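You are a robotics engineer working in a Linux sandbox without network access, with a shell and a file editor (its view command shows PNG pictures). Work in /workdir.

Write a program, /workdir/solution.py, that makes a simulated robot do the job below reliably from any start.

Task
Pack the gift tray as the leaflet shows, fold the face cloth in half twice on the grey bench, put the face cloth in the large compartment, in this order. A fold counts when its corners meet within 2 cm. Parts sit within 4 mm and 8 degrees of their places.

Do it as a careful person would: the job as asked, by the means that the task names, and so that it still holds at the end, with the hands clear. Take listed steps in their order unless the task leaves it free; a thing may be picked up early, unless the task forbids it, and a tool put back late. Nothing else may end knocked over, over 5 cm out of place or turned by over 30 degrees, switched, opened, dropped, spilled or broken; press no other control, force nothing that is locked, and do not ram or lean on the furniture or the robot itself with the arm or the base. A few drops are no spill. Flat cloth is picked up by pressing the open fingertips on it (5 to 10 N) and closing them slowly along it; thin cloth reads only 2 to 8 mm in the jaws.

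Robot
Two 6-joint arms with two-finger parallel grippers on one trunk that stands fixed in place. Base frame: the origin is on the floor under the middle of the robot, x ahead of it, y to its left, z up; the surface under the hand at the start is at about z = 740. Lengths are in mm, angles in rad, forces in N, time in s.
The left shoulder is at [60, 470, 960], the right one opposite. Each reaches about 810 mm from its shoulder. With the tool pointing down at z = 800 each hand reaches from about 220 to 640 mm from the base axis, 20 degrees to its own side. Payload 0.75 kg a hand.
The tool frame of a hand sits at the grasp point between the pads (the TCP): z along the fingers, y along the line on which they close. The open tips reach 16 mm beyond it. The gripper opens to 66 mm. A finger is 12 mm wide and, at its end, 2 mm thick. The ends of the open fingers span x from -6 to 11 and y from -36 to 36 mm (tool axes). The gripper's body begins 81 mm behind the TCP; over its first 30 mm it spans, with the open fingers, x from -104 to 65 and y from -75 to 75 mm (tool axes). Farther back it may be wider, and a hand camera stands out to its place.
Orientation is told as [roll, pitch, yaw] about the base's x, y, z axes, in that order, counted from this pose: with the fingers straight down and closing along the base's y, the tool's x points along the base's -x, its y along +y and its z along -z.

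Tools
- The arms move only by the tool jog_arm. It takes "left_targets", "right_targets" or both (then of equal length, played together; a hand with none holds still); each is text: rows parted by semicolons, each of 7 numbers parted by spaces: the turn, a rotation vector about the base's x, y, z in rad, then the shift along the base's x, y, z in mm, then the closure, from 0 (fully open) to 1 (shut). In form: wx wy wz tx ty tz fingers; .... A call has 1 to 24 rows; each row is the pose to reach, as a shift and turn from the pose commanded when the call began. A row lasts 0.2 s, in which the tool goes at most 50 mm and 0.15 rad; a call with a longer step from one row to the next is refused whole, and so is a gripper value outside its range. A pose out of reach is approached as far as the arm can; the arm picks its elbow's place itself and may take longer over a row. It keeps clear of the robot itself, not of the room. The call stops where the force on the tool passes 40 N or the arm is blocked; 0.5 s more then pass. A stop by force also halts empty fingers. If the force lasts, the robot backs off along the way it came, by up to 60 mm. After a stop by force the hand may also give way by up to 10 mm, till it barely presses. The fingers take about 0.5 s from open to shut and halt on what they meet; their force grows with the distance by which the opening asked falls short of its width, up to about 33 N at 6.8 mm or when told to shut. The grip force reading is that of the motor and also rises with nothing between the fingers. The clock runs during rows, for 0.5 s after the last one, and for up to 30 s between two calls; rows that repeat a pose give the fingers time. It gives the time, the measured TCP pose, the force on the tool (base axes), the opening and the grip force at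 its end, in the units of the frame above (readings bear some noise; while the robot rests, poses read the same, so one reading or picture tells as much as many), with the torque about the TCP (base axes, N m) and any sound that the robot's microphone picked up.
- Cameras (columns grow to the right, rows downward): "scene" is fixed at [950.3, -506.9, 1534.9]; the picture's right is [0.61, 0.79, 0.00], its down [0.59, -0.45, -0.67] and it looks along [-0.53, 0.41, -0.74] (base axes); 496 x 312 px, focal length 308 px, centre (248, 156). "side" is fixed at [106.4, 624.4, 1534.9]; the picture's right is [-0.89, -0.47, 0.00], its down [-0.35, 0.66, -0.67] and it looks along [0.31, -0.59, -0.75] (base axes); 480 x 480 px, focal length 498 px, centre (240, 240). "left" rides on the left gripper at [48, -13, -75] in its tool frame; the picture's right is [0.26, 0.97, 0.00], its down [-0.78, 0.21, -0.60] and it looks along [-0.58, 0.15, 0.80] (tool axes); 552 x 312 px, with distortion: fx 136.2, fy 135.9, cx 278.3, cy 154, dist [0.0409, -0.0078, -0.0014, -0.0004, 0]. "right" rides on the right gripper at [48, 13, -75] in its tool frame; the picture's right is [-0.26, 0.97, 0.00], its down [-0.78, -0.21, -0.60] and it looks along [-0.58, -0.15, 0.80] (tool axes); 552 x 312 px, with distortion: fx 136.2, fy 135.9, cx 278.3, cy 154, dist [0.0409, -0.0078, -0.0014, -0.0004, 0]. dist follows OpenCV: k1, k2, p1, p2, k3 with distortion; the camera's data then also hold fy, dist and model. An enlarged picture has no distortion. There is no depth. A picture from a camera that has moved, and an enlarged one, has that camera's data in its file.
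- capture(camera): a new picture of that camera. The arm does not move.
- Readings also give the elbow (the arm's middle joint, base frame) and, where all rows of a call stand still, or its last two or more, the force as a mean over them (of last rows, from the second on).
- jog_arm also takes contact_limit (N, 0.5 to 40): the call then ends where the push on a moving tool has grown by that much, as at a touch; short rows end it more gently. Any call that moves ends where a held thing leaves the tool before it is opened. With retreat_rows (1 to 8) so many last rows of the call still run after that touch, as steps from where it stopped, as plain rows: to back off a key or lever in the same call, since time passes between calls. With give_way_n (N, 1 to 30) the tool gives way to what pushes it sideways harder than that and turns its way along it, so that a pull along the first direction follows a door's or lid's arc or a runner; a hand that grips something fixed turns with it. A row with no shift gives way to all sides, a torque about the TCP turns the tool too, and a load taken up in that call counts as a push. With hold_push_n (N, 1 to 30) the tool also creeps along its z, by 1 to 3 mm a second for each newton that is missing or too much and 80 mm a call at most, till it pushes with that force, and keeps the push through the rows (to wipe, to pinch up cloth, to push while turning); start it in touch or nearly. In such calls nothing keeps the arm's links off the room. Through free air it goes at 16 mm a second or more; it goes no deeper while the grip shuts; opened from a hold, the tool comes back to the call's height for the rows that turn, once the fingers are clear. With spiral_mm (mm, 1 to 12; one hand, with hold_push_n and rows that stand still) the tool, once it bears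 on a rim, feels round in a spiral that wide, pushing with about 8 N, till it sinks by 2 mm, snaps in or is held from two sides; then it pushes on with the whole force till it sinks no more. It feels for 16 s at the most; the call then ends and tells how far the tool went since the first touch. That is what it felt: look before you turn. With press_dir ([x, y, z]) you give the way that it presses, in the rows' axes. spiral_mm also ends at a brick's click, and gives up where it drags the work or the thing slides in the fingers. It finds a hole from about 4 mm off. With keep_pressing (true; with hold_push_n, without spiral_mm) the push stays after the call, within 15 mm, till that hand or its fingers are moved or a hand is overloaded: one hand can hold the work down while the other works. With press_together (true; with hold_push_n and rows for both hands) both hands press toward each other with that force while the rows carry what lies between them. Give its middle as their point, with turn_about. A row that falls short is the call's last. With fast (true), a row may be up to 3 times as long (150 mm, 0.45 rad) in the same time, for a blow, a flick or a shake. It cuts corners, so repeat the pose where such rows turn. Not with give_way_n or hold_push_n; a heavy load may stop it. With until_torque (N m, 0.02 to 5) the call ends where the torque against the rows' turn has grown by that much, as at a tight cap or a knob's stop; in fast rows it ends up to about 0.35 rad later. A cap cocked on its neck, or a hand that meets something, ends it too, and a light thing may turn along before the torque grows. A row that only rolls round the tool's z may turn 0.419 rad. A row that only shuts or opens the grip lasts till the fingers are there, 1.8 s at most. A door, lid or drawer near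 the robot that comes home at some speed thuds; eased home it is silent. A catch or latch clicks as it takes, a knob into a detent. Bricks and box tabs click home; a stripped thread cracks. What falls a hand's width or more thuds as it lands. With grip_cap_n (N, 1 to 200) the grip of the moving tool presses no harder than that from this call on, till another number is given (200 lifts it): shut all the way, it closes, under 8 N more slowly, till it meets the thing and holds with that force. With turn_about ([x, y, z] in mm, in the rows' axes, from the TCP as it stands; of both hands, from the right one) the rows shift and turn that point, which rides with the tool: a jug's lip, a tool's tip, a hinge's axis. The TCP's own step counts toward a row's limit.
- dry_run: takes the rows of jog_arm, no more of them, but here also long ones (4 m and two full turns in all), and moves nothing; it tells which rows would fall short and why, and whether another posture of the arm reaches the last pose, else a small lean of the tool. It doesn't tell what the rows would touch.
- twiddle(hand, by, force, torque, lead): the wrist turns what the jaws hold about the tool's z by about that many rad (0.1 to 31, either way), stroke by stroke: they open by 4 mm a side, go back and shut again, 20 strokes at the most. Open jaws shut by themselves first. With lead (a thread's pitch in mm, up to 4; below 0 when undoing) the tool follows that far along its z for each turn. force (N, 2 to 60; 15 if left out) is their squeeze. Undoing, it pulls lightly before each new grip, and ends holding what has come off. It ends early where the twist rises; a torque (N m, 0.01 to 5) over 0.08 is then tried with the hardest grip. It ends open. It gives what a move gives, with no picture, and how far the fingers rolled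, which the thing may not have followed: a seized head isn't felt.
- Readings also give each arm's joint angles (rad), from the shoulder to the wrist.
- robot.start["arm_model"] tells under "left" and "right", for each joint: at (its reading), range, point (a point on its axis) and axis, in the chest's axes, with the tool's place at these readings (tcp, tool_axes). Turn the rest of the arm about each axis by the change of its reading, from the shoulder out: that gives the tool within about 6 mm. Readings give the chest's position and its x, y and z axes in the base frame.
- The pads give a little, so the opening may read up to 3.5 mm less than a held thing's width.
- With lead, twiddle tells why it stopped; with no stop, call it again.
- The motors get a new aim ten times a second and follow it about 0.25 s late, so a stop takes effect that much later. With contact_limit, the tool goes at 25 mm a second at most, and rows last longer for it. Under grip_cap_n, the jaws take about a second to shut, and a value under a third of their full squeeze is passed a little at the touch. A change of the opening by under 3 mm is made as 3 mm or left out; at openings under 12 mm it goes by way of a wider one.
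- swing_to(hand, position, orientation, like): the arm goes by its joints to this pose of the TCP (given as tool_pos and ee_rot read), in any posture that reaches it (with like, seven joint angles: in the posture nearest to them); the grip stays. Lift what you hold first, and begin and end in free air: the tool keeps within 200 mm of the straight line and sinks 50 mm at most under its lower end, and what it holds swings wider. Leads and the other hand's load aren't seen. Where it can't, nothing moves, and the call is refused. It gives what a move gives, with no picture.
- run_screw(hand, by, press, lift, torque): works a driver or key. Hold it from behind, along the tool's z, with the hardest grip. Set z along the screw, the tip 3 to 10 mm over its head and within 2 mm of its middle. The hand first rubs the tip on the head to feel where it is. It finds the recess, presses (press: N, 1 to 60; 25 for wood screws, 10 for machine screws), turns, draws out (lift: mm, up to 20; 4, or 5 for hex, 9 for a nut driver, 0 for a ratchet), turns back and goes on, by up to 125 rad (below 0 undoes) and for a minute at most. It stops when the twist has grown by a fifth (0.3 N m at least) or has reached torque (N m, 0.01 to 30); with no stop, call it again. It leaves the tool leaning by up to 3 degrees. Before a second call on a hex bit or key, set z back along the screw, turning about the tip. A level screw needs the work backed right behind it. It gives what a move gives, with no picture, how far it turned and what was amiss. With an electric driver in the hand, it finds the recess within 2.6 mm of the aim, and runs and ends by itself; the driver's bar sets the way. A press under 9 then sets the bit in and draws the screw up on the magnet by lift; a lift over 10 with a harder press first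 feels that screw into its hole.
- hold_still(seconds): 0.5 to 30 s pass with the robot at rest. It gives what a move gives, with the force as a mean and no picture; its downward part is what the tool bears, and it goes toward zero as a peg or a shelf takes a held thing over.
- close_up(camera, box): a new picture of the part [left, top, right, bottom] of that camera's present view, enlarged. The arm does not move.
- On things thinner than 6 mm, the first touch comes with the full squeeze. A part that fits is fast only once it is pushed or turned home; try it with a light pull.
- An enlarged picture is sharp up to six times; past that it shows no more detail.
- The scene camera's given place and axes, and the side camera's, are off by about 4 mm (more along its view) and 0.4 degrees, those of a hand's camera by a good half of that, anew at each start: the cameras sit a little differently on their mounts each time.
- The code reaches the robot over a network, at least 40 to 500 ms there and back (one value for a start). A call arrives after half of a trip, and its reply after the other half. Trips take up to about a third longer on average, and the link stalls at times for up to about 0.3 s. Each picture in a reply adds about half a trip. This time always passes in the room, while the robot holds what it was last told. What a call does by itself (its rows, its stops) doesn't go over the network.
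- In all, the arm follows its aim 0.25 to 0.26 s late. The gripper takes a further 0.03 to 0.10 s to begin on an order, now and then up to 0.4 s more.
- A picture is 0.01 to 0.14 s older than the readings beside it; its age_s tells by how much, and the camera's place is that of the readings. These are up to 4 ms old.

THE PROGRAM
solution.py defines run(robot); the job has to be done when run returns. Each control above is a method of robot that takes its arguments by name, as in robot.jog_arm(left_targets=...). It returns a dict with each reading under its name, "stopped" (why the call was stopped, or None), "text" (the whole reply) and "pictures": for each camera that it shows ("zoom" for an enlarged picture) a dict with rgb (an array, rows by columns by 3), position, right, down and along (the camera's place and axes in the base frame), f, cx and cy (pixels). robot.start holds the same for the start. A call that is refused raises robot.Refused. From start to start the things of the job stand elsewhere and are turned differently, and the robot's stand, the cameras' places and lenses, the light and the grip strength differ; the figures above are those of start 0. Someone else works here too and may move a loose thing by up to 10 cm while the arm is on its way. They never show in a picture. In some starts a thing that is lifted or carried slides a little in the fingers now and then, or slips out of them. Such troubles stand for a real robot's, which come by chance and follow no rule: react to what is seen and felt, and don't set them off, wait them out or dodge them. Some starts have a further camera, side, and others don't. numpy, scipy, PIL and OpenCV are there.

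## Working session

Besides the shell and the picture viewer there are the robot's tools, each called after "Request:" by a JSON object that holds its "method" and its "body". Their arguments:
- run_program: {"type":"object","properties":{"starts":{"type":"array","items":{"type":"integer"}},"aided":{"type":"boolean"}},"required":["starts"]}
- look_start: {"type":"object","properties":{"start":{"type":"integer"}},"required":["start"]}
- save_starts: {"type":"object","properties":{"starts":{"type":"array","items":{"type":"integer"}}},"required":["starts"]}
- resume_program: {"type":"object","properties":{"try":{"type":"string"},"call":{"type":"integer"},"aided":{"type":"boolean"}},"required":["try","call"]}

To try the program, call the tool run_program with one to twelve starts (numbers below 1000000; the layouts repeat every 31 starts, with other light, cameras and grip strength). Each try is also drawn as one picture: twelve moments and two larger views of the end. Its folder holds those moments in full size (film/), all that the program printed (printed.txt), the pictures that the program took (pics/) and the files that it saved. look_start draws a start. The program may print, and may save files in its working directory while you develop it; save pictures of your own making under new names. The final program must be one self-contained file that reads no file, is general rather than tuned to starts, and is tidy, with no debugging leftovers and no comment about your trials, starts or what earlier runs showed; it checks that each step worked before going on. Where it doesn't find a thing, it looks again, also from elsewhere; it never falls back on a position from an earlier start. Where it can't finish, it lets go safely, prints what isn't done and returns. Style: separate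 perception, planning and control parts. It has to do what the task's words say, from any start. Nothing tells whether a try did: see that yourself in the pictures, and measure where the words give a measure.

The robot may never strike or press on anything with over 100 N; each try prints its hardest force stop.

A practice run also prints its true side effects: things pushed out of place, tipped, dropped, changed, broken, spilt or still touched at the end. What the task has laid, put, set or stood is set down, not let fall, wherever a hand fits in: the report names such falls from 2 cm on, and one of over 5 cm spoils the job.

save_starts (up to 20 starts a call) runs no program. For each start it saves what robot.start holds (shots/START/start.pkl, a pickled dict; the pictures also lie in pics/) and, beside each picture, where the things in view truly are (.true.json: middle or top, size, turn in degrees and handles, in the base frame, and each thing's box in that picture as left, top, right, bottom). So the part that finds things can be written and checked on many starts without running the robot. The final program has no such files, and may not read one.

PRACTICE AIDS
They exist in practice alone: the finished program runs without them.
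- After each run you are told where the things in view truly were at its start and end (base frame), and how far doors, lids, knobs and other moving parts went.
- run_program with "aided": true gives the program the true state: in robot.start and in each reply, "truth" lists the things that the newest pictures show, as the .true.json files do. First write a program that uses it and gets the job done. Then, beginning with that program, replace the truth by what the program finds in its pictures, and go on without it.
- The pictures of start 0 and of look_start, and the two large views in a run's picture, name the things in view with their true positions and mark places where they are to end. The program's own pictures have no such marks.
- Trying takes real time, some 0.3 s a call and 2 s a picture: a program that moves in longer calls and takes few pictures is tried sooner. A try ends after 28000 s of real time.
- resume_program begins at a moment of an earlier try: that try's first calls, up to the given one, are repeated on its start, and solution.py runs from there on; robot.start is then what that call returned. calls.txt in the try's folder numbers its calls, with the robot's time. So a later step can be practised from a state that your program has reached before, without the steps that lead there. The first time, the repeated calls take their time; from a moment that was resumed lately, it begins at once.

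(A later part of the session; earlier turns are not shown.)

```bash
cd /workdir; cat > tools/sh2.sh <<'EOF'
#!/bin/sh
# sh2.sh run [grep -v pattern]
cd /workdir; cat runs/$1/out.txt | sed 's/np.float64//g; s/array//g; s/\([0-9]\.[0-9]\)[0-9]*/\1/g; s/  */ /g' | cut -c1-${W:-200}
EOF
chmod +x tools/sh2.sh; tools/sh2.sh 029_start1 | tail -50; echo; echo ======; tools/sh2.sh 029_start2 | grep -v '^ line' | cut -c1-150 | head -130
```

```text
 fit n201 right ['light', ' tray'] q=[0.9 0.9] surprise 0 err [ 4.6 -1.4 1. ] err [ 5.4 -1.1 -0.1]
 line [ 0.0 -0.5 1.1 -0.0 -0.0 -0.0]
 in [-1.1 -0.3 -1.1 -0. -0.0 -0.0]
 end [-1.1 -0.3 -1.1 -0. -0.0 -0.0]
 fit n205 right ['light', ' tray'] q=[0.9 0.9] surprise 4 err [ 5.2 -0.8 2.2] err [ 5. -0.8 -0.1]
seated [-1.7 -1.0 2.5] [1.2 2.0 0.5] 3.3
 fit n210 left ['light'] q=[1.] surprise 8 err [ 6.1 3.7 -0. ]
 line [ 55.7 -4.8 -82.5 0.0 0.2 0.0]
 fit n215 left ['light'] q=[0.9] surprise 2 err [ 4.8 4.8 -0. ]
 line [-1.1 0.2 3.7 0. -0. 0. ]
 fit n219 left ['light'] q=[1.] surprise 0 err [ 4.7 4.8 -0. ]
 line [-0.3 1.5 -1.5 0. -0.0 -0.0]
 down left tea light [-0.4 -0.6 0.3 0. -0.0 -0.0]
 shut [-1.5 -0.3 -0.5 -0. -0.0 -0.0] 36.5
 fit n225 left ['light'] q=[1.] surprise 2 err [5. 5. 0.4]
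 fit n228 left ['light'] q=[1.] surprise 0 err [4.6 3.3 2.4]
relay [ 300.9 -112. 740. ] [-2.2 1.1 -2.6 -0. -0.0 0.0]
 fit n233 left ['light'] q=[1.] surprise 2 err [3.6 4.2 0. ]
 fit n236 right ['light'] q=[1.] surprise 0 err [3.2 3.8 0. ]
 line [ 2.0 -1.0 -82.6 0.0 0.0 -0.0]
 fit n238 right ['light'] q=[0.9] surprise 0 err [3.1 3.8 0. ]
 line [ 0.4 0.9 0.1 -0. -0. 0.0]
 down right tea light [ 0.6 1.0 0.0 -0. -0. 0.0]
 shut [ 0.9 2.1 0.8 -0. -0. 0.0] 36.5
 fit n243 right ['light'] q=[1.] surprise 1 err [3.8 3.9 0.3]
 fit n245 right ['light'] q=[0.9] surprise 0 err [6. 3.1 0.6]
 fit n245 right ['light', ' tray'] q=[0.9 0.8] surprise 1 err [6.6 2.8 0.7] err [ 4.2 -0.1 -0.1]
 line [ -5.3 -0.2 -30.3 -0. 0.0 -0.0]
 fit n247 right ['light'] q=[0.7] surprise 1 err [6.2 2. 1.6]
 fit n247 right ['light', ' tray'] q=[0.7 0.9] surprise 0 err [6.1 1.8 1.8] err [ 4.1 -0.1 -0.1]
 line [-0.0 -0.2 -2.4 0. -0.0 -0. ]
 in [ 0.2 -0.8 0.1 0. -0.0 -0. ]
 end [ 0.2 -0.8 0.1 0. -0.0 -0. ]
 fit n251 right ['light', ' tray'] q=[0.9 0.9] surprise 1 err [4.9 1.6 0.3] err [ 4.1 -0.2 -0.1]
seated [0.0 0.4 0.5] [ 0.1 -1.0 0.2] 0.8
 fit n253 right [' tray'] q=[0.5] surprise 18 err [ 6.3 0.7 -0.1]
 fit n254 right [' soap', ' tray'] q=[0.2 0.4] surprise 1 err [ 8.9 0.2 -0.9] err [ 6.6 1. -0.1]
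 fit n254 right [' soap', ' tray'] q=[0.7 0.4] surprise 7 err [-0.3 0.8 -7.6] err [ 6.7 0.8 -0.1]
seated [-0.6 12.9 -6.0] [13.4 -0.7 -0.2 ] -0.5
REVIEW FAILED guest soap
LOST guest soap [ 353.5 -451.7 870.2 -0. -0.0 -0.0] 64.5
 fit n258 right [' soap'] q=[0.9] surprise 4 err [ 0.9 -0.4 -0.8]
 fit n260 right [' tray'] q=[0.9] surprise 13 err [ 5.2 0.1 -0.1]
 fit n261 right ['light', ' tray'] q=[1. 0.9] surprise 7 err [5.9 1.3 4. ] err [ 5.2 0.3 -0.1]
seated [ 0.2 -0.9 4.4] [-0.7 2.6 -0.1] 5.3
 fit n262 right ['light', ' tray'] q=[1. 0.8] surprise 4 err [5.6 0.5 3.1] err [ 5.2 0.3 -0.2]
seated [-0.8 0.0 3.4] [-0.5 -1.4 0.0] 3.9
TROUBLE not found: guest soap
END n284 t382 [[531, -80, 746], [451, -139, 743], [477, -294, 743], [597, -98, 745]] 0.3 798.0
real 406 sim 382

======
 fit n1 left ['ngers'] q=[0.9] surprise 2
 fit n2 right ['ngers'] q=[0.9] surprise 0
 fit n9 right [' tray'] q=[0.9] surprise 1 err [-3.1 -0.5 -0. ]
 fit n11 right [' tray'] q=[0.9] surprise 1 err [-3.9 -0.8 0. ]
 fit n21 left [' dish'] q=[1.] surprise 2 err [ 6. -2.9 0. ]
 fit n23 left [' dish'] q=[0.9] surprise 2 err [5.2 2.6 0. ]
 fit n26 left [' dish'] q=[0.9] surprise 0 err [5.4 2.6 0. ]
 fit n28 left [' dish'] q=[0.9] surprise 0 err [5.2 3. 0. ]
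 down left soap dish [-0.1 0.3 -0.7 -0. 0. 0. ]
 shut [-0.3 0.4 -0.0 -0. 0. 0. ] 57.1
 fit n33 left [' dish'] q=[0.9] surprise 1 err [ 3.2 2.3 -1.1]
 fit n36 left [' dish'] q=[0.9] surprise 0 err [4.7 3.3 1.2]
relay [287.7 -56. 740. ] [-0.5 -0.0 -1.5 0. -0. 0. ]
 fit n41 left [' dish'] q=[0.9] surprise 0 err [ 5.3 1.9 -0. ]
 fit n44 right [' dish'] q=[0.9] surprise 5 err [ 2.7 0.6 -0. ]
 fit n48 right [' dish'] q=[0.8] surprise 1 err [ 2.6 0.5 -0. ]
 down right soap dish [ 1.4 -3.3 -1.7 0. -0. -0. ]
 shut [-0.5 2.0 -0.7 -0. -0.0 0.0] 57.1
 fit n54 right [' dish'] q=[0.9] surprise 1 err [3.2 0.8 0.9]
 fit n56 right [' dish'] q=[1.] surprise 0 err [ 2.1 -0.7 2.3]
 fit n56 right [' dish', ' tray'] q=[1. 0.9] surprise 1 err [ 0.8 -1.2 1.4] err [ 0. -2.8 0. ]
 fit n60 right [' dish'] q=[0.9] surprise 0 err [ 1.5 -1.9 1.8]
 fit n60 right [' dish', ' tray'] q=[0.9 1. ] surprise 1 err [ 0.6 -2.2 2.2] err [-0.7 -2.9 0. ]
 fit n63 right [' dish'] q=[0.9] surprise 0 err [-0.2 -2.1 1.3]
 fit n63 right [' dish', ' tray'] q=[0.9 0.9] surprise 0 err [-0.2 -2.1 1.4] err [-0.8 -2.9 0. ]
 fit n66 right [' dish'] q=[0.9] surprise 0 err [ 0.1 -2.4 2.2]
 fit n66 right [' dish', ' tray'] q=[0.9 0.9] surprise 0 err [ 0. -2.3 2.4] err [-0.8 -3. 0. ]
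 fit n69 right [' dish'] q=[0.9] surprise 0 err [ 0.4 -2.6 2.1]
 fit n69 right [' dish', ' tray'] q=[0.9 1. ] surprise 0 err [ 0.2 -2.7 2.1] err [-0.9 -3. 0. ]
 fit n72 right [' dish'] q=[0.9] surprise 0 err [ 0.4 -3.1 1.4]
 fit n72 right [' dish', ' tray'] q=[0.9 1. ] surprise 0 err [ 0.6 -3. 1.5] err [-0.8 -3. 0. ]
 in [-3.5 -1.2 -4.9 0. -0.0 -0.0]
 fit n76 right [' dish'] q=[1.] surprise 0 err [ 0.5 -2. 1.1]
 fit n76 right [' dish', ' tray'] q=[1. 0.9] surprise 3 err [ 0.7 -2. 1. ] err [-0.3 -2.5 0. ]
 fit n80 right [' dish'] q=[0.9] surprise 0 err [ 0.4 -2. 1.8]
 fit n80 right [' dish', ' tray'] q=[0.9 1. ] surprise 0 err [ 0.6 -2. 1.9] err [-0.5 -2.4 0. ]
 fit n83 right [' dish'] q=[0.9] surprise 0 err [-0.7 -3.2 2. ]
 fit n83 right [' dish', ' tray'] q=[0.9 1. ] surprise 0 err [-0.6 -3.2 2.1] err [-0.5 -2.4 0. ]
 in [-1.5 -1.3 -2.7 -0.0 0. -0.0]
 end [ 0.3 0.4 -2.4 0. 0.0 -0.0]
 fit n89 right [' dish', ' tray'] q=[0.9 1. ] surprise 3 err [ 0.4 -2.3 2.9] err [ 0.2 -2.6 -0. ]
seated [-0.7 1.5 3.0] [-0.0 -0.1 0.0] 3.2
 fit n94 left [' rack'] q=[0.9] surprise 2 err [1.6 4.9 0.5]
 fit n98 left [' rack'] q=[0.9] surprise 1 err [1.3 5.1 0.5]
 down left slatted rack [-1.2 -0.1 -0.8 0.0 -0.0 0.0]
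 shut [-1.4 -0.2 0.2 -0.0 -0.0 0.0] 47.3
 fit n103 left [' rack'] q=[0.9] surprise 2 err [ 2.3 3.4 -0.3]
 fit n105 left [' rack'] q=[0.9] surprise 0 err [1.9 1.3 1.5]
relay [290.9 -70. 740. ] [-5.9 -0.4 -1.7 0.0 -0.0 0. ]
 fit n110 left [' rack'] q=[0.9] surprise 1 err [2.8 1.9 0.5]
 fit n113 right [' rack'] q=[0.9] surprise 1 err [2.3 1.5 0.5]
 fit n116 right [' rack'] q=[0.1] surprise 7 err [ 1.6 -82.8 0.5]
 fit n117 right [' rack'] q=[0.0] surprise 0 err [ 1.3 -83.4 0.5]
 fit n117 right [' rack'] q=[0.5] surprise 0 err [ 2.2 -17.8 0.5]
 fit n122 right [' rack'] q=[0.6] surprise 1 err [ 2.1 -17.9 0.5]
 down right slatted rack [-1.0 -1.4 -0.8 0.0 0.0 -0.0]
 shut [-0.6 -1.8 -0.3 0. 0.0 -0.0] 47.3
 fit n127 right [' rack'] q=[0.6] surprise 0 err [ 2.1 -19.3 -1.6]
 fit n129 right [' rack'] q=[0.5] surprise 0 err [ 2. -19.8 1.4]
 fit n129 right [' rack', ' tray'] q=[0.5 0.8] surprise 2 err [ 0.9 -20.4 0.5] err [-0.1 -2.1 0. ]
 fit n133 right [' rack'] q=[0.6] surprise 0 err [ 0.5 -21.4 0.4]
 fit n133 right [' rack', ' tray'] q=[0.6 0.7] surprise 0 err [ 0.6 -21.6 0.4] err [-0.2 -2. 0. ]
 in [-5.1 -2.2 -8.3 0. -0.0 -0.0]
 fit n137 right [' rack'] q=[0.6] surprise 1 err [ 0.5 -21.6 -0.6]
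 fit n137 right [' rack', ' tray'] q=[0.6 0.7] surprise 3 err [ 0.9 -21.6 -0.7] err [ 0.9 -2.2 0. ]
 fit n140 right [' rack'] q=[0.6] surprise 0 err [ 1.9 -20.3 -0.4]
 fit n140 right [' rack', ' tray'] q=[0.6 0.7] surprise 0 err [ 1.9 -20.4 -0.5] err [ 0.8 -2.2 0. ]
 fit n143 right [' rack'] q=[0.6] surprise 0 err [ 1.6 -21.2 -0.2]
 fit n143 right [' rack', ' tray'] q=[0.6 0.7] surprise 0 err [ 1.6 -21.3 -0.2] err [ 0.8 -2.3 0. ]
 in [ 0.9 1.1 -1.2 0.0 0.0 -0.0]
 end [ 0.2 0.2 -0.9 0. 0.0 -0.0]
 fit n148 right [' rack', ' tray'] q=[0.5 0.9] surprise 5 err [ -0.1 -21. -5.7] err [ 0.7 -2.4 0. ]
seated [0.2 0.8 3.9] [ 0.2 -1.3 -0.5] 5.0
 fit n153 left [' soap'] q=[0.6] surprise 2 err [10. 4.4 -0. ]
 fit n157 left [' soap'] q=[0.6] surprise 5 err [ 6.8 4.4 -0. ]
 fit n160 left [' soap'] q=[0.6] surprise 0 err [ 6.8 4.5 -0. ]
 fit n163 left [' soap'] q=[0.6] surprise 0 err [ 6.7 4.6 -0. ]
 down left guest soap [-0.2 0.0 -2.1 0. 0.0 0. ]
 shut [ 0.2 -0.1 -1.2 0. 0.0 -0. ] 43.2
 fit n169 left [' soap'] q=[0.6] surprise 7 err [ 2.7 3.6 -0.1]
 fit n172 left [' soap'] q=[0.2] surprise 1 err [3.5 1. 1.6]
 fit n172 left [' soap'] q=[0.2] surprise 1 err [ 3.1 0.5 -1.9]
 fit n172 left [' soap'] q=[0.2] surprise 0 err [ 3. 0.5 -2.7]
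 hold not seen
relay [286.2 -70. 740. ] [-2.1 -1.3 -2.7 0. -0.0 -0. ]
 fit n177 left [' soap'] q=[0.8] surprise 1 err [ 2.1 -0.3 -0. ]
 fit n180 right [' soap'] q=[0.9] surprise 3 err [ 2.1 0.8 -0.1]
 fit n184 right [' soap'] q=[0.8] surprise 1 err [ 1.9 0.8 -0.1]
 down right guest soap [-2.3 -1.4 -2.1 -0. 0. -0.0]
 shut [ 1.0 2.0 -1.2 -0. 0.0 0.0] 43.2
 fit n190 right [' soap'] q=[0.8] surprise 1 err [ 2.2 -0.3 -0.4]
 fit n192 right [' soap'] q=[0.8] surprise 1 err [ 0.3 -0.5 2.1]
 fit n192 right [' soap', ' tray'] q=[0.8 0.9] surprise 3 err [-0.9 -1.1 0.9] err [-0.3 -2.3 0.1]
 fit n196 right [' soap'] q=[0.5] surprise 4 err [ 0.7 -3.9 1.7]
 fit n196 right [' soap', ' tray'] q=[0.5 0.9] surprise 1 err [ 1. -4. 2.1] err [-0.5 -2.2 0.1]
 fit n199 right [' soap'] q=[0.5] surprise 7 err [ 0.8 -6. 5.2]
 fit n199 right [' soap', ' tray'] q=[0.5 0.9] surprise 2 err [ 0.8 -6.4 5.5] err [-0.5 -3.1 0.1]
 fit n203 right [' soap'] q=[0.6] surprise 12 err [ 1.7 -5.8 7.7]
 fit n203 right [' soap', ' tray'] q=[0.7 1. ] surprise 3 err [ 1.1 -6.6 8.3] err [-1.7 -3. 0.1]
 fit n207 right [' soap'] q=[0.5] surprise 8 err [ 1.4 -5.3 5.8]
 fit n207 right [' soap', ' tray'] q=[0.6 0.9] surprise 2 err [ 0.8 -5.5 6.2] err [-1.7 -4.1 0. ]
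STOP 208 stopped in row 3 (right hand): the force on the tool passed its limit at 46 N (the readings are from after the stop); the commanded pose is n
 fit n211 right [' soap'] q=[0.4] surprise 5 err [ 0.7 -3.1 5.6]
 fit n211 right [' soap'] q=[0.6] surprise 6 err [ 0.3 -2.3 0.6]
 fit n213 right [' soap'] q=[0.9] surprise 2 err [-0.8 -2.3 0.6]
 fit n213 right [' soap', ' tray'] q=[0.9 0.9] surprise 2 err [-1.7 -3.6 0.9] err [-1.8 -3.9 0. ]
 fit n217 right [' soap'] q=[0.7] surprise 7 err [ 0.4 -2.9 3.3]
 fit n217 right [' soap', ' tray'] q=[0.7 0.8] surprise 1 err [ 0.4 -3.1 3.6] err [-2. -3.9 0. ]
 fit n220 right [' soap'] q=[0.7] surprise 0 err [ 0.7 -2.7 3.7]
 fit n220 right [' soap', ' tray'] q=[0.7 0.9] surprise 1 err [ 0.4 -2.9 3.7] err [-2. -3.8 0. ]
 fit n223 right [' soap'] q=[0.7] surprise 0 err [-0.6 -3.8 2.9]
 fit n223 right [' soap', ' tray'] q=[0.7 0.8] surprise 0 err [-0.8 -4. 2.9] err [-2.1 -3.8 0. ]
 fit n225 right [' soap'] q=[0.7] surprise 0 err [-0.2 -3.2 2.8]
 fit n225 right [' soap', ' tray'] q=[0.7 0.8] surprise 1 err [-0.4 -3.3 2.8] err [-2.1 -4.8 0. ]
 in [-3.1 -1.9 -6.4 -0.0 0. -0.0]
 fit n229 right [' soap'] q=[0.7] surprise 0 err [ 0.5 -2.4 2.5]
 fit n229 right [' soap', ' tray'] q=[0.7 0.8] surprise 2 err [ 0.2 -2.5 2.4] err [-3. -3.6 0. ]
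 fit n233 right [' soap'] q=[0.7] surprise 1 err [-0.1 -3.5 2.7]
 fit n233 right [' soap', ' tray'] q=[0.7 0.8] surprise 2 err [-0.5 -3.7 2.8] err [-2.7 -3.4 0. ]
 fit n235 right [' soap'] q=[0.8] surprise 0 err [-1.4 -3.3 2.9]
 fit n235 right [' soap', ' tray'] q=[0.8 0.9 ] surprise 1 err [-1.6 -3.4 3. ] err [-2.6 -3.3 0. ]
STOP 236 stopped in row 2 (right hand): the force on the tool passed its limit at 41 N (the readings are from after the stop); the commanded pose is n
 in [-2.6 -1.5 -7.9 -0. -0.0 -0.0]
 fit n238 right [' soap'] q=[0.7] surprise 0 err [-1. -3.2 2.9]
 fit n238 right [' soap', ' tray'] q=[0.7 0.8] surprise 0 err [-1.1 -3.1 2.9] err [-2.9 -3.5 0. ]
 fit n242 right [' soap'] q=[0.8] surprise 0 err [-0.6 -2. 3. ]
 fit n242 right [' soap', ' tray'] q=[0.8 0.8] surprise 0 err [-0.7 -1.9 3. ] err [-2.8 -3.6 0. ]
 fit n245 right [' soap'] q=[0.7] surprise 0 err [-0.5 -1.5 3.9]
 fit n245 right [' soap', ' tray'] q=[0.7 0.8] surprise 0 err [-0.5 -1.5 3.9] err [-2.8 -3.5 0. ]
STOP 247 stopped in row 1 (right hand): the force on the tool passed its limit at 40 N (the readings are from after the stop); the commanded pose is n
```

```bash
cd /workdir && W=230 tools/sh2.sh 029_start23 | sed -n '/CHECKPOINT packed/,$p' | head -120
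```

```text
CHECKPOINT packed own call 301 t 343.9
STATE0 n301 t344 [[511, -58, 745], [449, -135, 743], [502, -277, 743], [593, -59, 744]] 0.3 798.0
pair [[(([441.3, -55.1]), (-82.1), (0.8)), (([593.3, -58.1]), (-173.2), (0.8)), (([ 593.9, -242.1]), (96.3), (2.6)), (([ 500.8 , -280.9]), (22.4), (3.3)), (([ 451.3, -192.3]), (4.4), (4.2))], [(([ 501.3, -281.2]), (22.2), (0.7)), 
pair n308 t353 [[511, -58, 745], [449, -135, 743], [502, -277, 743], [593, -59, 744]] 0.3 798.0 | r [ 482.2 -170.9 980.1] o63.6 Fz-4
down n312 t358 [[505, -55, 748], [449, -135, 743], [500, -279, 743], [593, -59, 744]] 0.3 793.0 | r [ 479.6 -141.2 751.9] o63.6 Fz5
down n313 t359 [[507, -53, 749], [452, -134, 743], [500, -279, 743], [594, -58, 744]] 0.3 792.0 | r [ 482.6 -139.2 747.8] o63.6 Fz7
down n314 t360 [[508, -52, 750], [454, -134, 743], [500, -279, 743], [594, -57, 744]] 0.3 791.0 | r [ 484.5 -137.9 745.9] o63.6 Fz13
STOP 315 stopped in row 4 (right hand): the held thing left the tool; the commanded pose is now the measured one
pinched n316 t364 [[512, -58, 754], [462, -135, 743], [483, -264, 743], [600, -57, 744]] 0.3 799.0 | r [ 485.8 -135.9 747.6] o17.0 Fz2
dragged n317 t368 [[361, 124, 749], [340, 36, 744], [380, -86, 743], [484, 133, 744]] 0.3 800.0 | r [363.7 41.5 748.4] o16.1 Fz2
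open n318 t380 [[359, 130, 743], [325, 40, 743], [384, -89, 743], [485, 136, 745]] 0.4 794.0 | r [362.4 42.7 747.3] o60.0 Fz2
free n319 t381 [[359, 129, 743], [322, 38, 743], [384, -90, 743], [486, 136, 745]] 0.4 796.0 | r [360.9 41.9 809.9] o60.2 Fz-2
pair [[(([488.1, 136.9]), (180.5), (0.6)), (([327.5 , -14.0]), (0.7), (7.2)), (([391.6, -88.5 ]), (34.5), (8.9))], [(([385.0, -91.1]), (24.0), (0.2)), (([490.1, 135.6]), (180.4), (1.0)), (([292.4, 114.7]), (-59.5), (3.0)), (([328.
pair n327 t393 [[359, 129, 743], [322, 38, 743], [384, -90, 743], [486, 136, 745]] 0.4 796.0 | r [360.7 -9.4 973.1] o66.0 Fz-3
 near right [385.0 -91.1] [(([384.2, -91.3]), (24.4), (0.3)), (([326.5, 1.9]), (-9.9), (5.8))]
 near right [384.2 -91.3] [(([384.3, -90.8]), (24.0), (0.1))]
down n335 t401 [[359, 129, 743], [322, 38, 743], [386, -88, 743], [486, 136, 745]] 0.4 796.0 | r [387.5 -70.7 743.2] o36.5 Fz9
pinched n337 t410 [[359, 129, 743], [320, 40, 743], [392, -77, 750], [487, 134, 745]] 0.4 795.0 | r [390.4 -67.5 742.7] o3.4 Fz6
 miss [-5.2 -5.4 -2.7 -0.0 -0.0 -0.0]
aside n338 t413 [[359, 129, 743], [319, 44, 743], [399, -68, 768], [489, 131, 745]] 0.4 792.0 | r [390.3 -66.4 759.9] o2.9 Fz-5
 near left [489.1 136.2] [(([490.9, 129.6]), (174.0), (0.7))]
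 near left [490.9 129.6] [(([490.9, 129.0]), (174.9), (0.5))]
down n347 t425 [[361, 128, 743], [318, 45, 743], [399, -69, 770], [491, 128, 747]] 0.4 792.0 | l [475.4 121.2 744.8] o37.0 Fz16 | r [390.7 -66.6 762.2] o2.9 Fz-4
pinched n349 t428 [[362, 127, 743], [318, 45, 743], [400, -69, 770], [486, 119, 759]] 0.3 792.0 | l [478.1 116.1 744.9] o2.9 Fz8 | r [390.5 -66.7 762.4] o2.9 Fz-2
 miss [-3.7 6.3 -4.9 0. -0.0 0.0]
HEM n349 t428 [[362, 127, 743], [318, 45, 743], [400, -69, 770], [486, 119, 759]] 0.3 792.0 | l [478.1 116.1 744.9] o2.9 Fz8 | r [390.5 -66.7 762.4] o2.9 Fz-2
CHECKPOINT hem own call 350 t 429.4
spread n351 t431 [[360, 130, 746], [318, 46, 743], [419, -49, 876], [417, 131, 884]] 0.3 884.0 | l [410.1 125.9 869.2] o2.6 Fz-2 | r [410.6 -49.5 866.6] o2.9 Fz-4
spread n352 t434 [[479, 164, 812], [428, -95, 832], [463, -68, 1060], [463, 156, 1066]] 0.2 1066.0 | l [ 457. 148.6 1051.5] o2.6 Fz-5 | r [ 454.9 -66.5 1049.5] o2.9 Fz-4
spread n354 t440 [[383, 164, 743], [324, -90, 743], [343, -70, 838], [341, 154, 841]] 0.4 841.0 | l [336.6 150.4 824.7] o2.6 Fz1 | r [336.3 -68.7 828.3] o2.9 Fz2
 near right [396.5 -96. ] [(([ 333.3, -111.0]), (73.4), (3.8))]
 near left [396.5 176. ] [(([385.2, 163.7]), (177.1), (0.2))]
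spread n357 t442 [[383, 164, 743], [324, -90, 743], [319, -98, 792], [361, 132, 799]] 0.4 799.0 | l [353.2 128.1 785.4] o2.6 Fz1 | r [310.9 -94.8 782.7] o2.9 Fz3
 near right [ 333.3 -111.0] [(([ 335.1 , -106.7]), (76.3), (7.3))]
 near left [385.2 163.7] [(([384.8, 163.7]), (177.8), (0.5))]
spread n360 t444 [[383, 164, 743], [325, -89, 742], [332, -95, 767], [373, 131, 770]] 0.5 771.0 | l [362.4 128.4 756.5] o2.6 Fz2 | r [322.5 -93.2 758.1] o2.9 Fz2
open n361 t446 [[383, 163, 743], [325, -90, 743], [323, -108, 771], [384, 141, 766]] 0.5 771.0 | l [363.7 128.7 756.7] o29.8 Fz2 | r [322.5 -92.6 758.7] o30.0 Fz3
free n362 t448 [[383, 163, 743], [325, -89, 743], [334, -114, 765], [386, 147, 755]] 0.5 769.0 | l [363.4 130.2 820.2] o29.8 Fz-6 | r [324. -94. 824.7] o30.0 Fz-4
CHECKPOINT once own call 363 t 448.9
 box 39348.0 [142.7 297.2 ] 0.7
STATE1 n367 t458 [[383, 163, 743], [325, -89, 743], [334, -114, 765], [386, 147, 755]] 0.5 769.0 | l [301.5 27.4 987.5] o66.0 Fz-5
 near left [391.0 165.2] [(([384.3, 162.6]), (177.2), (0.1))]
 near left [384.3 162.6] [(([384.8, 163.5]), (179.2), (0.4))]
down n377 t467 [[383, 163, 743], [325, -89, 743], [334, -114, 765], [386, 146, 757]] 0.5 769.0 | l [320. 155.7 744.7] o40.6 Fz20
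pinched n379 t481 [[377, 170, 751], [331, -91, 743], [333, -108, 762], [390, 150, 764]] 0.4 770.0 | l [324.7 148.5 745.9] o7.4 Fz13
 miss [-7.9 7.8 -5.8 -0.0 -0.0 0.0]
arc n380 t484 [[369, 18, 866], [340, -90, 743], [335, -103, 761], [371, 0, 870]] 0.2 879.0 | l [311.4 29.1 857.6] o4.8 Fz-1
 near left [ 359.9 -130.2] [(([ 337.2, -113.3]), (65.7), (8.9))]
arc n382 t486 [[350, -37, 839], [340, -90, 743], [335, -103, 761], [346, -58, 843]] 0.2 853.0 | l [291.9 -18.3 831.8] o4.8 Fz-0
 near left [ 337.2 -113.3] []
arc n384 t489 [[336, -94, 777], [342, -91, 743], [337, -105, 759], [335, -106, 773]] 0.2 795.0 SPREAD 17 | l [287. -62.3 764.6] o4.8 Fz2
open n385 t492 [[336, -97, 771], [343, -91, 743], [337, -105, 758], [336, -110, 764]] 0.2 792.0 SPREAD 20 | l [287.2 -61.8 764.9] o29.8 Fz-0
free n386 t493 [[336, -98, 768], [343, -91, 743], [339, -106, 755], [340, -110, 760]] 0.2 784.0 SPREAD 19 | l [286.7 -60.6 824. ] o29.8 Fz-3
CHECKPOINT twice own call 387 t 494.4
 fit n391 right [' tray'] q=[0.9] surprise 0 err [-3.2 -1.1 0. ]
 box 20226.0 [147.7 147.3] 0.8
STATE2 n393 t509 [[336, -98, 768], [343, -91, 743], [339, -106, 755], [340, -110, 760]] 0.2 784.0 SPREAD 19 | l [ 302.6 249.6 1034.9] o29.8 Fz0 | r [287.2 -23.7 983.9] o66.0 Fz-3
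 near right [ 356.6 -116.4] []
 STACK CORNER NOT SEEN
down n398 t514 [[335, -95, 762], [365, -96, 743], [340, -103, 752], [340, -107, 758]] 0.2 783.0 SPREAD 30 | l [ 302.8 250.3 1035.6] o29.8 Fz1 | r [315.3 -48.2 752.3] o65.8 Fz12
pinched n400 t518 [[332, -77, 761], [366, -85, 743], [343, -84, 749], [340, -88, 756]] 0.2 781.0 SPREAD 35 | l [ 302.4 250.8 1035.6] o29.8 Fz0 | r [317.3 -45.6 752.5] o16.1 Fz12
stow n401 t522 [[343, -49, 878], [378, -49, 852], [357, -53, 855], [353, -60, 860]] 0.1 901.0 SPREAD 35 | l [ 302. 250.6 1036.2] o29.8 Fz0 | r [320.4 -21.2 870.2] o15.1 Fz-4
stow n402 t526 [[525, -431, 889], [558, -430, 855], [538, -437, 863], [534, -445, 873]] 0.1 906.0 SPREAD 33 | l [ 302. 250.6 1036.2] o29.8 Fz-0 | r [ 494.3 -409.2 879.4] o15.1 Fz0
stow n403 t530 [[518, -507, 794], [549, -510, 761], [530, -514, 769], [527, -521, 778]] 0.1 810.0 SPREAD 31 | l [ 301.6 250.9 1036.5] o29.8 Fz-1 | r [ 486.7 -486.4 784.4] o14.9 Fz-3
laid n404 t536 [[524, -498, 764], [553, -503, 747], [535, -503, 752], [531, -510, 757]] 0.2 789.0 SPREAD 29 | l [ 301.3 251.3 1035.9] o29.8 Fz1 | r [ 495. -474.5 759.1] o14.4 Fz30
open n405 t539 [[527, -519, 773], [557, -521, 747], [538, -524, 755], [534, -534, 761]] 0.2 787.0 SPREAD 30 | l [ 301.2 251.4 1036.6] o29.8 Fz-1 | r [ 496.6 -474.8 762.1] o65.3 Fz1
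free n406 t541 [[528, -530, 767], [553, -536, 747], [535, -538, 754], [530, -547, 758]] 0.2 780.0 SPREAD 26 | l [ 301.2 251.4 1036.6] o29.8 Fz0 | r [ 496.7 -474.7 827.6] o65.5 Fz-5
 fit n408 right [' tray'] q=[0.9] surprise 0 err [-3.2 -1.1 0. ]
 box 20032.0 [158.0 142.1] 0.5
 box 20100.0 [158.3 142.4] 0.5
STATE2 n412 t546 [[528, -530, 767], [553, -536, 747], [535, -538, 754], [530, -547, 758]] 0.2 780.0 SPREAD 26 | l [ 301.2 251.4 1036.6] o29.8 Fz0 | r [ 469.2 -475.8 988.9] o65.5 Fz-3
down n419 t556 [[525, -533, 770], [552, -541, 747], [533, -542, 754], [528, -549, 758]] 0.2 778.0 SPREAD 28 | l [ 301.4 251.2 1037.2] o29.8 Fz1 | r [ 474.4 -469.7 757.9] o43.4 Fz11
pinched n421 t560 [[520, -526, 768], [552, -541, 747], [534, -541, 754], [526, -542, 760]] 0.2 786.0 SPREAD 35 | l [ 301.4 251.2 1037.2] o29.8 Fz0 | r [ 476.1 -469.7 757. ] o10.8 Fz12
hung n423 t567 [[366, -42, 1100], [332, 0, 926], [357, -1, 1022], [361, -27, 1051]] 0.1 1134.0 SPREAD 54 | l [ 301.3 251.3 1037.9] o29.8 Fz0 | r [ 312.5 2.1 1118.8] o9.1 Fz-8
trailed n425 t572 [[614, -94, 762], [487, -79, 743], [561, -43, 741], [605, -46, 744]] 0.2 804.0 | l [ 301.3 251.3 1037.9] o29.8 Fz0 | r [567.3 -49.7 761.9] o9.1 Fz5
open n426 t575 [[615, -94, 762], [491, -68, 743], [559, -29, 741], [601, -49, 745]] 0.2 810.0 | l [ 301.3 251.3 1037.9] o29.8 Fz0 | r [570.3 -50.3 760.4] o44.6 Fz3
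free n427 t576 [[615, -95, 762], [490, -68, 743], [557, -30, 742], [600, -49, 744]] 0.2 802.0 | l [ 301.3 251.3 1037.9] o29.8 Fz0 | r [567.7 -51.4 822.9] o44.9 Fz-2
pair [[(([434.7, -23.5]), (-51.7), (1.5)), (([ 633.1, -120.5]), (85.4), (1.9)), (([ 486.8, -114.4]), (-11.8), (4.1))], [(([437.8, -17.5]), (-52.9), (0.6)), (([631.2, -95.8]), (90.4), (0.8)), (([ 489.2, -103.5]), (-6.9), (1.4))], [
pair n435 t588 [[615, -95, 762], [490, -68, 743], [557, -30, 742], [600, -49, 744]] 0.2 802.0 | r [483.8 -90.9 968.8] o63.8 Fz-2
down n439 t594 [[615, -93, 763], [490, -68, 743], [558, -29, 742], [601, -49, 744]] 0.2 793.0 | r [561.7 10.3 759.8] o63.8 Fz4
pinched n441 t603 [[624, -64, 778], [491, -67, 743], [551, -19, 742], [595, -32, 743]] 0.2 799.0 | r [565.7 8.8 758.7] o7.2 Fz6
dragged n442 t608 [[481, 105, 753], [423, -27, 743], [413, 52, 743], [480, 84, 742]] 0.2 801.0 | r [383.4 78.7 756.3] o6.7 Fz-4
open n443 t610 [[475, 113, 753], [421, -24, 743], [408, 52, 743], [477, 90, 742]] 0.2 800.0 | r [381.6 80.3 763.4] o60.2 Fz0
free n444 t612 [[474, 113, 753], [421, -24, 743], [407, 52, 743], [476, 90, 742]] 0.2 801.0 | r [380.3 82.2 822.2] o60.5 Fz-5
pair [[(([362.2, -66.7 ]), (20.3), (1.6)), (([473.3, -28.8]), (84.0), (2.5)), (([477.1, 114.5]), (188.6), (6.4))], [(([361.0, -60.4]), (19.2), (1.0)), (([479.9, 116.3]), (186.9), (5.1)), (([475.0, -30.7]), (75.7), (7.0))], [(([361
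pair n452 t625 [[474, 113, 753], [421, -24, 743], [407, 52, 743], [476, 90, 742]] 0.2 801.0 | r [361. -17.7 975.2] o63.6 Fz-3
down n457 t634 [[474, 114, 753], [421, -24, 743], [408, 52, 743], [476, 91, 742]] 0.2 801.0 | l [361.1 63.3 755.9] o65.8 Fz4
down n458 t635 [[474, 115, 754], [421, -24, 743], [409, 51, 742], [476, 91, 742]] 0.2 802.0 | l [362.3 62.2 752.8] o65.8 Fz12
pinched n460 t644 [[447, 117, 755], [416, -31, 743], [399, 42, 742], [459, 91, 742]] 0.2 801.0 | l [365.8 63.5 751.8] o8.2 Fz11
dragged n461 t647 [[419, 120, 751], [440, -37, 743], [406, 34, 742], [442, 100, 742]] 0.2 803.0 | l [366.1 38.5 756.1] o7.7 Fz2
open n462 t649 [[436, 135, 749], [442, -30, 743], [410, 48, 743], [456, 112, 742]] 0.3 800.0 | l [364.6 37.9 755.1] o60.0 Fz1
free n463 t651 [[437, 136, 749], [442, -30, 743], [409, 48, 743], [456, 112, 742]] 0.3 799.0 | l [364.1 37.1 817.5] o60.2 Fz-5
pair [[(([398.0, -88.9]), (38.0), (1.6)), (([504.5, 5.3]), (110.0), (1.6))], [(([396.2, -85.2]), (36.9), (1.5)), (([510.9, 5.6]), (107.5), (6.2)), (([440.1, 137.0]), (-140.7), (8.7))], [(([397.1, -87.0]), (37.5), (1.8)), (([507.7,
pair n471 t662 [[437, 136, 749], [442, -30, 743], [409, 48, 743], [456, 112, 742]] 0.3 799.0 | r [364.7 -16. 970. ] o63.6 Fz-3
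down n476 t672 [[438, 135, 749], [443, -29, 743], [409, 48, 743], [458, 114, 742]] 0.3 778.0 | l [408.2 13.5 758.2] o66.0 Fz6
pinched n478 t676 [[439, 120, 744], [451, -20, 743], [401, 44, 742], [468, 111, 743]] 0.2 790.0 | l [408.2 13.2 757.6] o18.7 Fz8
dragged n479 t680 [[316, 134, 744], [420, 44, 743], [340, 51, 742], [346, 146, 743]] 0.2 793.0 | l [364.8 39.4 759.6] o17.3 Fz0
open n480 t696 [[304, 139, 744], [422, 38, 743], [341, 59, 743], [333, 155, 743]] 0.3 791.0 | l [362.4 40.2 760.6] o60.5 Fz0
free n481 t698 [[304, 140, 744], [423, 38, 743], [341, 59, 743], [333, 156, 743]] 0.3 794.0 | l [360.1 41. 823.6] o60.5 Fz-5
pair [[(([446.5, -38.6]), (86.7), (2.6)), (([443.0, 91.4]), (151.5), (3.7)), (([334.6, 157.9]), (-129.0), (5.3)), (([264.9, 40.6]), (-33.4), (7.4))], [(([449.6, -35.3 ]), (88.2), (1.7)), (([338.2, 155.4]), (-133.4), (6.9)), (([266
pair n489 t710 [[304, 140, 744], [423, 38, 743], [341, 59, 743], [333, 156, 743]] 0.3 794.0 | r [322.7 6.8 975.1] o63.6 Fz-4
down n493 t716 [[297, 140, 745], [423, 39, 743], [341, 61, 743], [328, 158, 743]] 0.3 788.0 | r [326.7 25.3 751.5] o65.8 Fz6
down n494 t717 [[297, 140, 745], [424, 39, 743], [341, 61, 743], [327, 158, 743]] 0.3 788.0 | r [328.9 25.6 750.4] o66.0 Fz10
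pinched n496 t720 [[290, 119, 746], [424, 35, 743], [356, 65, 743], [316, 147, 743]] 0.2 788.0 | r [330.4 26.3 749.2] o9.6 Fz9
dragged n497 t722 [[350, 140, 746], [445, 11, 743], [397, 66, 743], [384, 157, 743]] 0.2 787.0 | r [357.9 41.3 750.3] o8.9 Fz5
open n498 t734 [[363, 156, 743], [455, 11, 743], [393, 67, 743], [398, 165, 743]] 0.3 791.0 | r [361.5 39.4 749.4] o59.8 Fz5
free n499 t736 [[364, 156, 743], [455, 11, 743], [394, 67, 743], [398, 165, 743]] 0.3 790.0 | r [359.9 35.8 806.6] o60.0 Fz-4
pair [[(([451.2, -66.8 ]), (66.6), (1.6)), (([490.5, 78.0]), (139.7), (2.3)), (([400.1, 166.7]), (-140.9), (4.5))], [(([453.3, -64.1]), (67.4), (1.8)), (([403.9, 164.7]), (-145.9), (5.4)), (([495.5, 82.3]), (143.5), (7.2))], [(([4
pair n507 t748 [[364, 156, 743], [455, 11, 743], [394, 67, 743], [398, 165, 743]] 0.3 790.0 | r [353.9 -3.4 967.8] o66.0 Fz-2
 near right [452.3 -65.4] [(([441.9, -61.3 ]), (66.7), (0.7))]
 near right [441.9 -61.3 ] [(([441.9, -61.5 ]), (65.8), (0.6))]
down n517 t758 [[364, 156, 743], [456, 15, 743], [394, 67, 743], [398, 165, 743]] 0.3 790.0 | r [434.3 -40.1 744.9] o35.5 Fz6
pinched n519 t764 [[364, 155, 743], [456, 4, 743], [394, 65, 743], [398, 165, 743]] 0.3 790.0 | r [434.8 -37.4 745.1] o6.5 Fz8
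 miss [ -4.1 -10.2 -5.1 -0.0 -0.0 -0.0]
aside n520 t765 [[363, 154, 743], [456, 10, 743], [394, 65, 743], [398, 165, 743]] 0.3 790.0 | r [435.7 -35.2 758.3] o4.3 Fz-4
 near left [402.0 165.7] [(([398.6, 165.2]), (-136.3), (0.7)), (([362.6, 152.4]), (-114.7), (8.0))]
 near left [398.6 165.2] [(([399.6, 165.2]), (-136.9), (0.4))]
down n527 t775 [[364, 154, 743], [456, 9, 743], [394, 65, 743], [398, 164, 743]] 0.3 790.0 | l [393.8 149. 744.4] o37.7 Fz18 | r [436. -34.8 760.8] o4.3 Fz-4
pinched n529 t779 [[373, 149, 757], [457, 8, 743], [395, 65, 743], [404, 151, 744]] 0.3 786.0 | l [398.2 143.9 744.5] o4.1 Fz14 | r [436. -35.5 760.7] o4.6 Fz-4
 miss [-4.8 4.5 -4.4 0. -0.0 0.0]
```

```bash
cd /workdir && W=230 tools/sh2.sh 029_start6 | sed -n '/CHECKPOINT packed/,$p' | head -150
```

```text
CHECKPOINT packed own call 449 t 536.9
STATE0 n449 t537 [[503, 3, 743], [407, -23, 743], [407, -186, 743], [539, -3, 743]] 0.3 802.0
pair [[(([ 409.1 , -187.1]), (2.8), (2.4)), (([ 512.2, -178.1]), (87.9), (2.9)), (([567.2, -4.3]), (-184.3), (3.2)), (([392.6, -68.3]), (-24.6), (5.8)), (([469.0, 64.5]), (-129.1), (7.5))], [(([ 408.2, -191.3]), (4.9), (1.3)), (([
pair n456 t546 [[503, 3, 743], [407, -23, 743], [407, -186, 743], [539, -3, 743]] 0.3 802.0 | r [ 438.3 -103. 978.2] o64.5 Fz-2
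down n460 t551 [[503, 7, 746], [405, -17, 743], [404, -184, 743], [579, -16, 743]] 0.3 796.0 | r [434. -48.9 755.5] o64.4 Fz5
down n461 t552 [[504, 8, 746], [406, -16, 743], [404, -183, 743], [579, -16, 743]] 0.3 796.0 | r [434.1 -47.9 750.7] o64.4 Fz12
pinched n463 t556 [[486, 35, 746], [397, -9, 748], [398, -174, 743], [580, -18, 743]] 0.3 800.0 | r [436.3 -49.5 750.1] o13.1 Fz9
dragged n464 t560 [[432, 126, 743], [371, 43, 743], [446, -90, 743], [580, 76, 744]] 0.3 801.0 | r [428.4 37.9 752.3] o12.3 Fz4
open n465 t571 [[434, 128, 743], [368, 41, 748], [441, -84, 743], [584, 79, 744]] 0.3 789.0 | r [427.6 40.9 751.5] o60.3 Fz2
free n466 t573 [[434, 129, 743], [366, 37, 749], [444, -87, 743], [584, 79, 744]] 0.4 790.0 | r [423.7 34.8 803.9] o60.3 Fz-4
pair [[(([592.1, 78.7]), (154.6), (0.7)), (([368.3, 37.7 ]), (-54.3), (2.1)), (([447.3, -89.5]), (17.0), (5.0)), (([540.8, -60.3]), (111.2), (5.4)), (([389.2, 157.5]), (-100.3), (6.8)), (([399.4, -4.6]), (28.6), (7.0))], [(([446.8
pair n474 t585 [[434, 129, 743], [366, 37, 749], [444, -87, 743], [584, 79, 744]] 0.4 790.0 | r [408.1 -30.1 965.4] o66.0 Fz-2
down n479 t595 [[434, 129, 743], [366, 38, 751], [444, -87, 743], [585, 80, 744]] 0.4 790.0 | l [465.6 40.7 751.3] o63.5 Fz3
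down n480 t596 [[435, 128, 743], [366, 38, 749], [444, -88, 743], [586, 83, 744]] 0.4 789.0 | l [466.4 38.1 747.8] o63.5 Fz6
down n481 t597 [[436, 127, 743], [365, 38, 748], [444, -89, 743], [587, 82, 744]] 0.4 789.0 | l [467.8 36.6 745.6] o63.5 Fz16
pinched n483 t600 [[437, 121, 743], [367, 39, 755], [440, -76, 743], [578, 76, 744]] 0.3 789.0 | l [468.9 35.1 746.3] o17.1 Fz12
dragged n484 t604 [[409, 120, 743], [334, 37, 751], [472, -63, 743], [532, 94, 744]] 0.3 787.0 | l [433.7 37.5 747.1] o16.2 Fz1
open n485 t621 [[400, 135, 746], [332, 39, 747], [491, -71, 743], [540, 95, 744]] 0.3 788.0 | l [433.5 38.3 746.5] o60.3 Fz1
free n486 t623 [[398, 136, 746], [331, 39, 744], [491, -71, 743], [541, 99, 744]] 0.4 789.0 | l [428.2 37. 807.7] o60.2 Fz-5
pair [[(([549.4, 98.7]), (158.2), (0.5)), (([495.9, -73.1]), (51.7), (1.5)), (([354.7, -9.8]), (13.7), (3.7)), (([548.0, -5.6]), (139.6), (4.8))], [(([549.2, 94.0]), (158.9), (0.9)), (([495.8, -78.4]), (53.2), (1.0)), (([548.7, 1.
pair n494 t635 [[398, 136, 746], [331, 39, 744], [491, -71, 743], [541, 99, 744]] 0.4 789.0 | r [395.7 -13.7 968.4] o66.0 Fz-3
 near right [495.9 -75.8] [(([492.7, -74.2]), (53.0), (0.2))]
 near right [492.7 -74.2] [(([493.1, -75.0]), (52.5), (0.5))]
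down n503 t646 [[398, 136, 746], [331, 39, 744], [491, -71, 743], [542, 99, 744]] 0.4 789.0 | r [486.4 -58. 744. ] o37.1 Fz10
pinched n505 t650 [[398, 136, 745], [331, 39, 744], [493, -59, 748], [543, 103, 744]] 0.4 788.0 | r [490.2 -56.5 744.1] o3.8 Fz7
 miss [-4.8 -2.5 -4.0 0. -0.0 -0.0]
aside n506 t652 [[398, 136, 745], [331, 42, 743], [496, -57, 758], [543, 103, 744]] 0.4 788.0 | r [489.1 -58.6 754.8] o3.7 Fz-6
 near left [549.3 96.4] [(([550.2, 102.2]), (160.1), (0.4)), (([524.4, -10.2]), (142.7), (6.9))]
 near left [550.2 102.2] [(([550.4, 101.2]), (160.0), (0.4))]
down n514 t665 [[398, 136, 745], [330, 42, 743], [497, -57, 762], [545, 102, 745]] 0.4 788.0 | l [533.9 96.8 743.4] o36.3 Fz14 | r [490.4 -58.1 758.5] o3.7 Fz-4
pinched n516 t673 [[402, 135, 745], [330, 43, 743], [498, -57, 764], [547, 95, 758]] 0.4 787.0 | l [535.8 94.5 743.6] o4.7 Fz10 | r [491.8 -58.8 760.3] o3.7 Fz-3
 miss [-3.1 4.7 -3.6 0. -0.0 0.0]
HEM n516 t673 [[402, 135, 745], [330, 43, 743], [498, -57, 764], [547, 95, 758]] 0.4 787.0 | l [535.8 94.5 743.6] o4.7 Fz10 | r [491.8 -58.8 760.3] o3.7 Fz-3
CHECKPOINT hem own call 517 t 674.0
spread n518 t676 [[399, 140, 745], [330, 44, 743], [483, -45, 872], [488, 135, 882]] 0.4 882.0 | l [477.2 127. 865.1] o3.8 Fz-2 | r [477.3 -47.8 865.9] o3.7 Fz-5
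spread n519 t679 [[547, 176, 827], [508, -87, 824], [525, -67, 1062], [531, 156, 1070]] 0.2 1070.0 | l [ 520.7 148.3 1052.2] o3.8 Fz-4 | r [ 519.6 -67.4 1054.2] o3.6 Fz-6
spread n521 t685 [[445, 183, 745], [446, -92, 743], [407, -66, 836], [409, 157, 846]] 0.5 846.0 | l [402.3 147.6 827.9] o3.8 Fz0 | r [401.7 -67.3 827.3] o3.7 Fz2
 near right [461.7 -96. ] [(([446.0, -96.7]), (89.4), (0.5))]
 near left [461.7 176. ] [(([455.7, 178.7]), (179.8), (0.1))]
spread n524 t688 [[444, 183, 745], [447, -92, 743], [424, -81, 791], [435, 150, 800]] 0.5 800.0 | l [425.1 141. 783.1] o3.8 Fz1 | r [417.1 -83.4 784. ] o3.7 Fz1
 near right [446.0 -96.7] [(([447.4, -97.2]), (89.1), (0.4))]
 near left [455.7 178.7] [(([453.7, 177.5]), (179.5), (0.1))]
spread n527 t689 [[444, 183, 745], [449, -92, 743], [440, -84, 762], [449, 146, 773]] 0.5 773.0 | l [437.2 137.6 758.6] o3.7 Fz4 | r [433.3 -85.6 758.1] o3.7 Fz1
open n528 t691 [[444, 183, 745], [450, -91, 743], [442, -96, 766], [452, 157, 768]] 0.5 769.0 | l [438.1 137.1 758.2] o29.6 Fz2 | r [433.4 -85.4 757.3] o30.1 Fz3
free n529 t693 [[444, 183, 745], [450, -91, 743], [443, -104, 748], [453, 165, 755]] 0.5 764.0 | l [438.9 139. 820.9] o29.6 Fz-3 | r [433.5 -86.8 817.6] o30.1 Fz-5
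CHECKPOINT once own call 530 t 694.2
 box 39922.0 [145.1 290.4] 0.9
STATE1 n534 t704 [[444, 183, 745], [450, -91, 743], [443, -104, 748], [453, 165, 755]] 0.5 764.0 | l [394.9 38.9 991.6] o65.7 Fz-5
 near left [463.3 184.6] [(([449.7, 180.8]), (-168.2), (4.8))]
 near left [449.7 180.8] [(([452.0, 179.4]), (-173.2), (5.0))]
down n542 t712 [[444, 182, 745], [450, -91, 743], [443, -104, 748], [453, 165, 755]] 0.5 764.0 | l [385.7 161.7 742.9] o40.3 Fz19
pinched n544 t716 [[436, 195, 749], [449, -80, 743], [442, -92, 749], [451, 177, 758]] 0.5 770.0 | l [388.7 156.9 744.8] o8.7 Fz15
 miss [-3.2 6.5 -4.8 0. -0.0 0.0]
arc n545 t720 [[446, 41, 860], [449, -80, 743], [442, -92, 749], [455, 27, 853]] 0.3 883.0 | l [388. 43.8 856.8] o6.0 Fz0
 near left [ 454.9 -105.7] [(([448.1, -94.9]), (77.8), (2.0))]
arc n547 t722 [[445, -17, 826], [449, -80, 743], [442, -92, 749], [447, -46, 823]] 0.2 857.0 | l [385.6 -13.8 829.2] o4.8 Fz0
 near left [448.1 -94.9] []
arc n549 t725 [[443, -73, 771], [449, -80, 743], [442, -92, 749], [449, -82, 765]] 0.2 801.0 SPREAD 19 | l [390.4 -52.7 767.9] o4.8 Fz3
open n551 t727 [[442, -74, 767], [449, -80, 743], [441, -92, 749], [447, -84, 760]] 0.2 797.0 SPREAD 18 | l [382.1 -52.8 762.7] o30.1 Fz2
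free n552 t729 [[443, -74, 763], [449, -80, 743], [442, -92, 747], [450, -84, 755]] 0.2 781.0 SPREAD 18 | l [383.2 -54.7 823.3] o30.1 Fz-2
CHECKPOINT twice own call 553 t 730.5
 fit n557 right [' tray'] q=[1.] surprise 0 err [-2.8 -5. 0.1]
 box 20390.0 [144.9 148.7] 1.0
STATE2 n559 t744 [[443, -74, 763], [449, -80, 743], [442, -92, 747], [450, -84, 755]] 0.2 781.0 SPREAD 18 | r [362.5 -41.7 984.2] o66.0 Fz-4
 near right [458.6 -99.1] [(([463.0, -90.0]), (102.4), (3.1))]
down n565 t751 [[439, -71, 761], [447, -76, 743], [440, -88, 751], [447, -79, 755]] 0.2 781.0 SPREAD 17 | r [406.2 -37.7 753.6] o65.9 Fz15
pinched n567 t754 [[430, -54, 764], [451, -42, 743], [445, -54, 746], [450, -46, 754]] 0.2 786.0 SPREAD 24 | r [407.3 -33.6 753.6] o16.9 Fz14
stow n568 t758 [[423, -25, 886], [451, -13, 858], [448, -23, 861], [445, -23, 877]] 0.1 902.0 SPREAD 30 | r [404.7 -6.5 864.6] o16.5 Fz-2
stow n569 t762 [[584, -324, 898], [603, -328, 861], [600, -336, 866], [603, -330, 883]] 0.1 906.0 SPREAD 20 | r [ 555.5 -314.5 879.1] o16.3 Fz-1
stow n570 t766 [[579, -393, 795], [596, -396, 754], [594, -407, 762], [597, -400, 781]] 0.1 803.0 SPREAD 21 | r [ 550. -383.6 777.9] o16.2 Fz-4
laid n571 t771 [[588, -396, 772], [596, -398, 747], [598, -401, 752], [604, -397, 760]] 0.1 793.0 SPREAD 16 | r [ 558.7 -376.8 763.1] o15.7 Fz18
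open n572 t774 [[594, -385, 797], [586, -391, 747], [604, -403, 757], [610, -396, 771]] 0.2 801.0 SPREAD 25 | r [ 559.5 -377.5 758.6] o65.8 Fz11
free n573 t776 [[598, -408, 779], [585, -392, 747], [599, -418, 747], [607, -413, 754]] 0.2 790.0 SPREAD 30 | r [ 559.4 -379.1 829.3] o66.0 Fz-5
 fit n575 right [' tray'] q=[1.] surprise 0 err [-2.8 -6. 0.1]
 box 18992.0 [152.1 137.1] 0.7
STATE2 n577 t780 [[598, -408, 779], [585, -392, 747], [599, -418, 747], [607, -413, 754]] 0.2 790.0 SPREAD 30 | r [ 519.9 -354.5 989.3] o66.0 Fz-3
 fit n581 right [' tray'] q=[0.9] surprise 1 err [-2.8 -5.9 0.1]
 fit n582 right [' soap', ' tray'] q=[0.9 0.8] surprise 1 err [-2.1 -3.8 0.2] err [-2.8 -6.1 0.1]
seated [ 1.6 -0.1 1.2] [-0.1 -0.0 0.3] 1.2
 fit n583 right ['light', ' tray'] q=[0.9 0.9] surprise 5 err [-4.8 -3.3 3. ] err [-2.7 -5.9 0. ]
seated [-1.5 0.3 3.1 ] [-0.4 3.1 0.2] 4.1
 fit n584 right ['light', ' tray'] q=[1. 0.8] surprise 2 err [-1.3 -3.3 1.3] err [-2.7 -6.1 0. ]
seated [1.8 0.1 1.2] [ 0.8 -2.1 0.4 ] 1.9
ALL DONE
END n585 t788 [[598, -408, 779], [585, -392, 747], [599, -418, 747], [607, -413, 754]] 0.2 790.0 SPREAD 30
real 1091 sim 788
```

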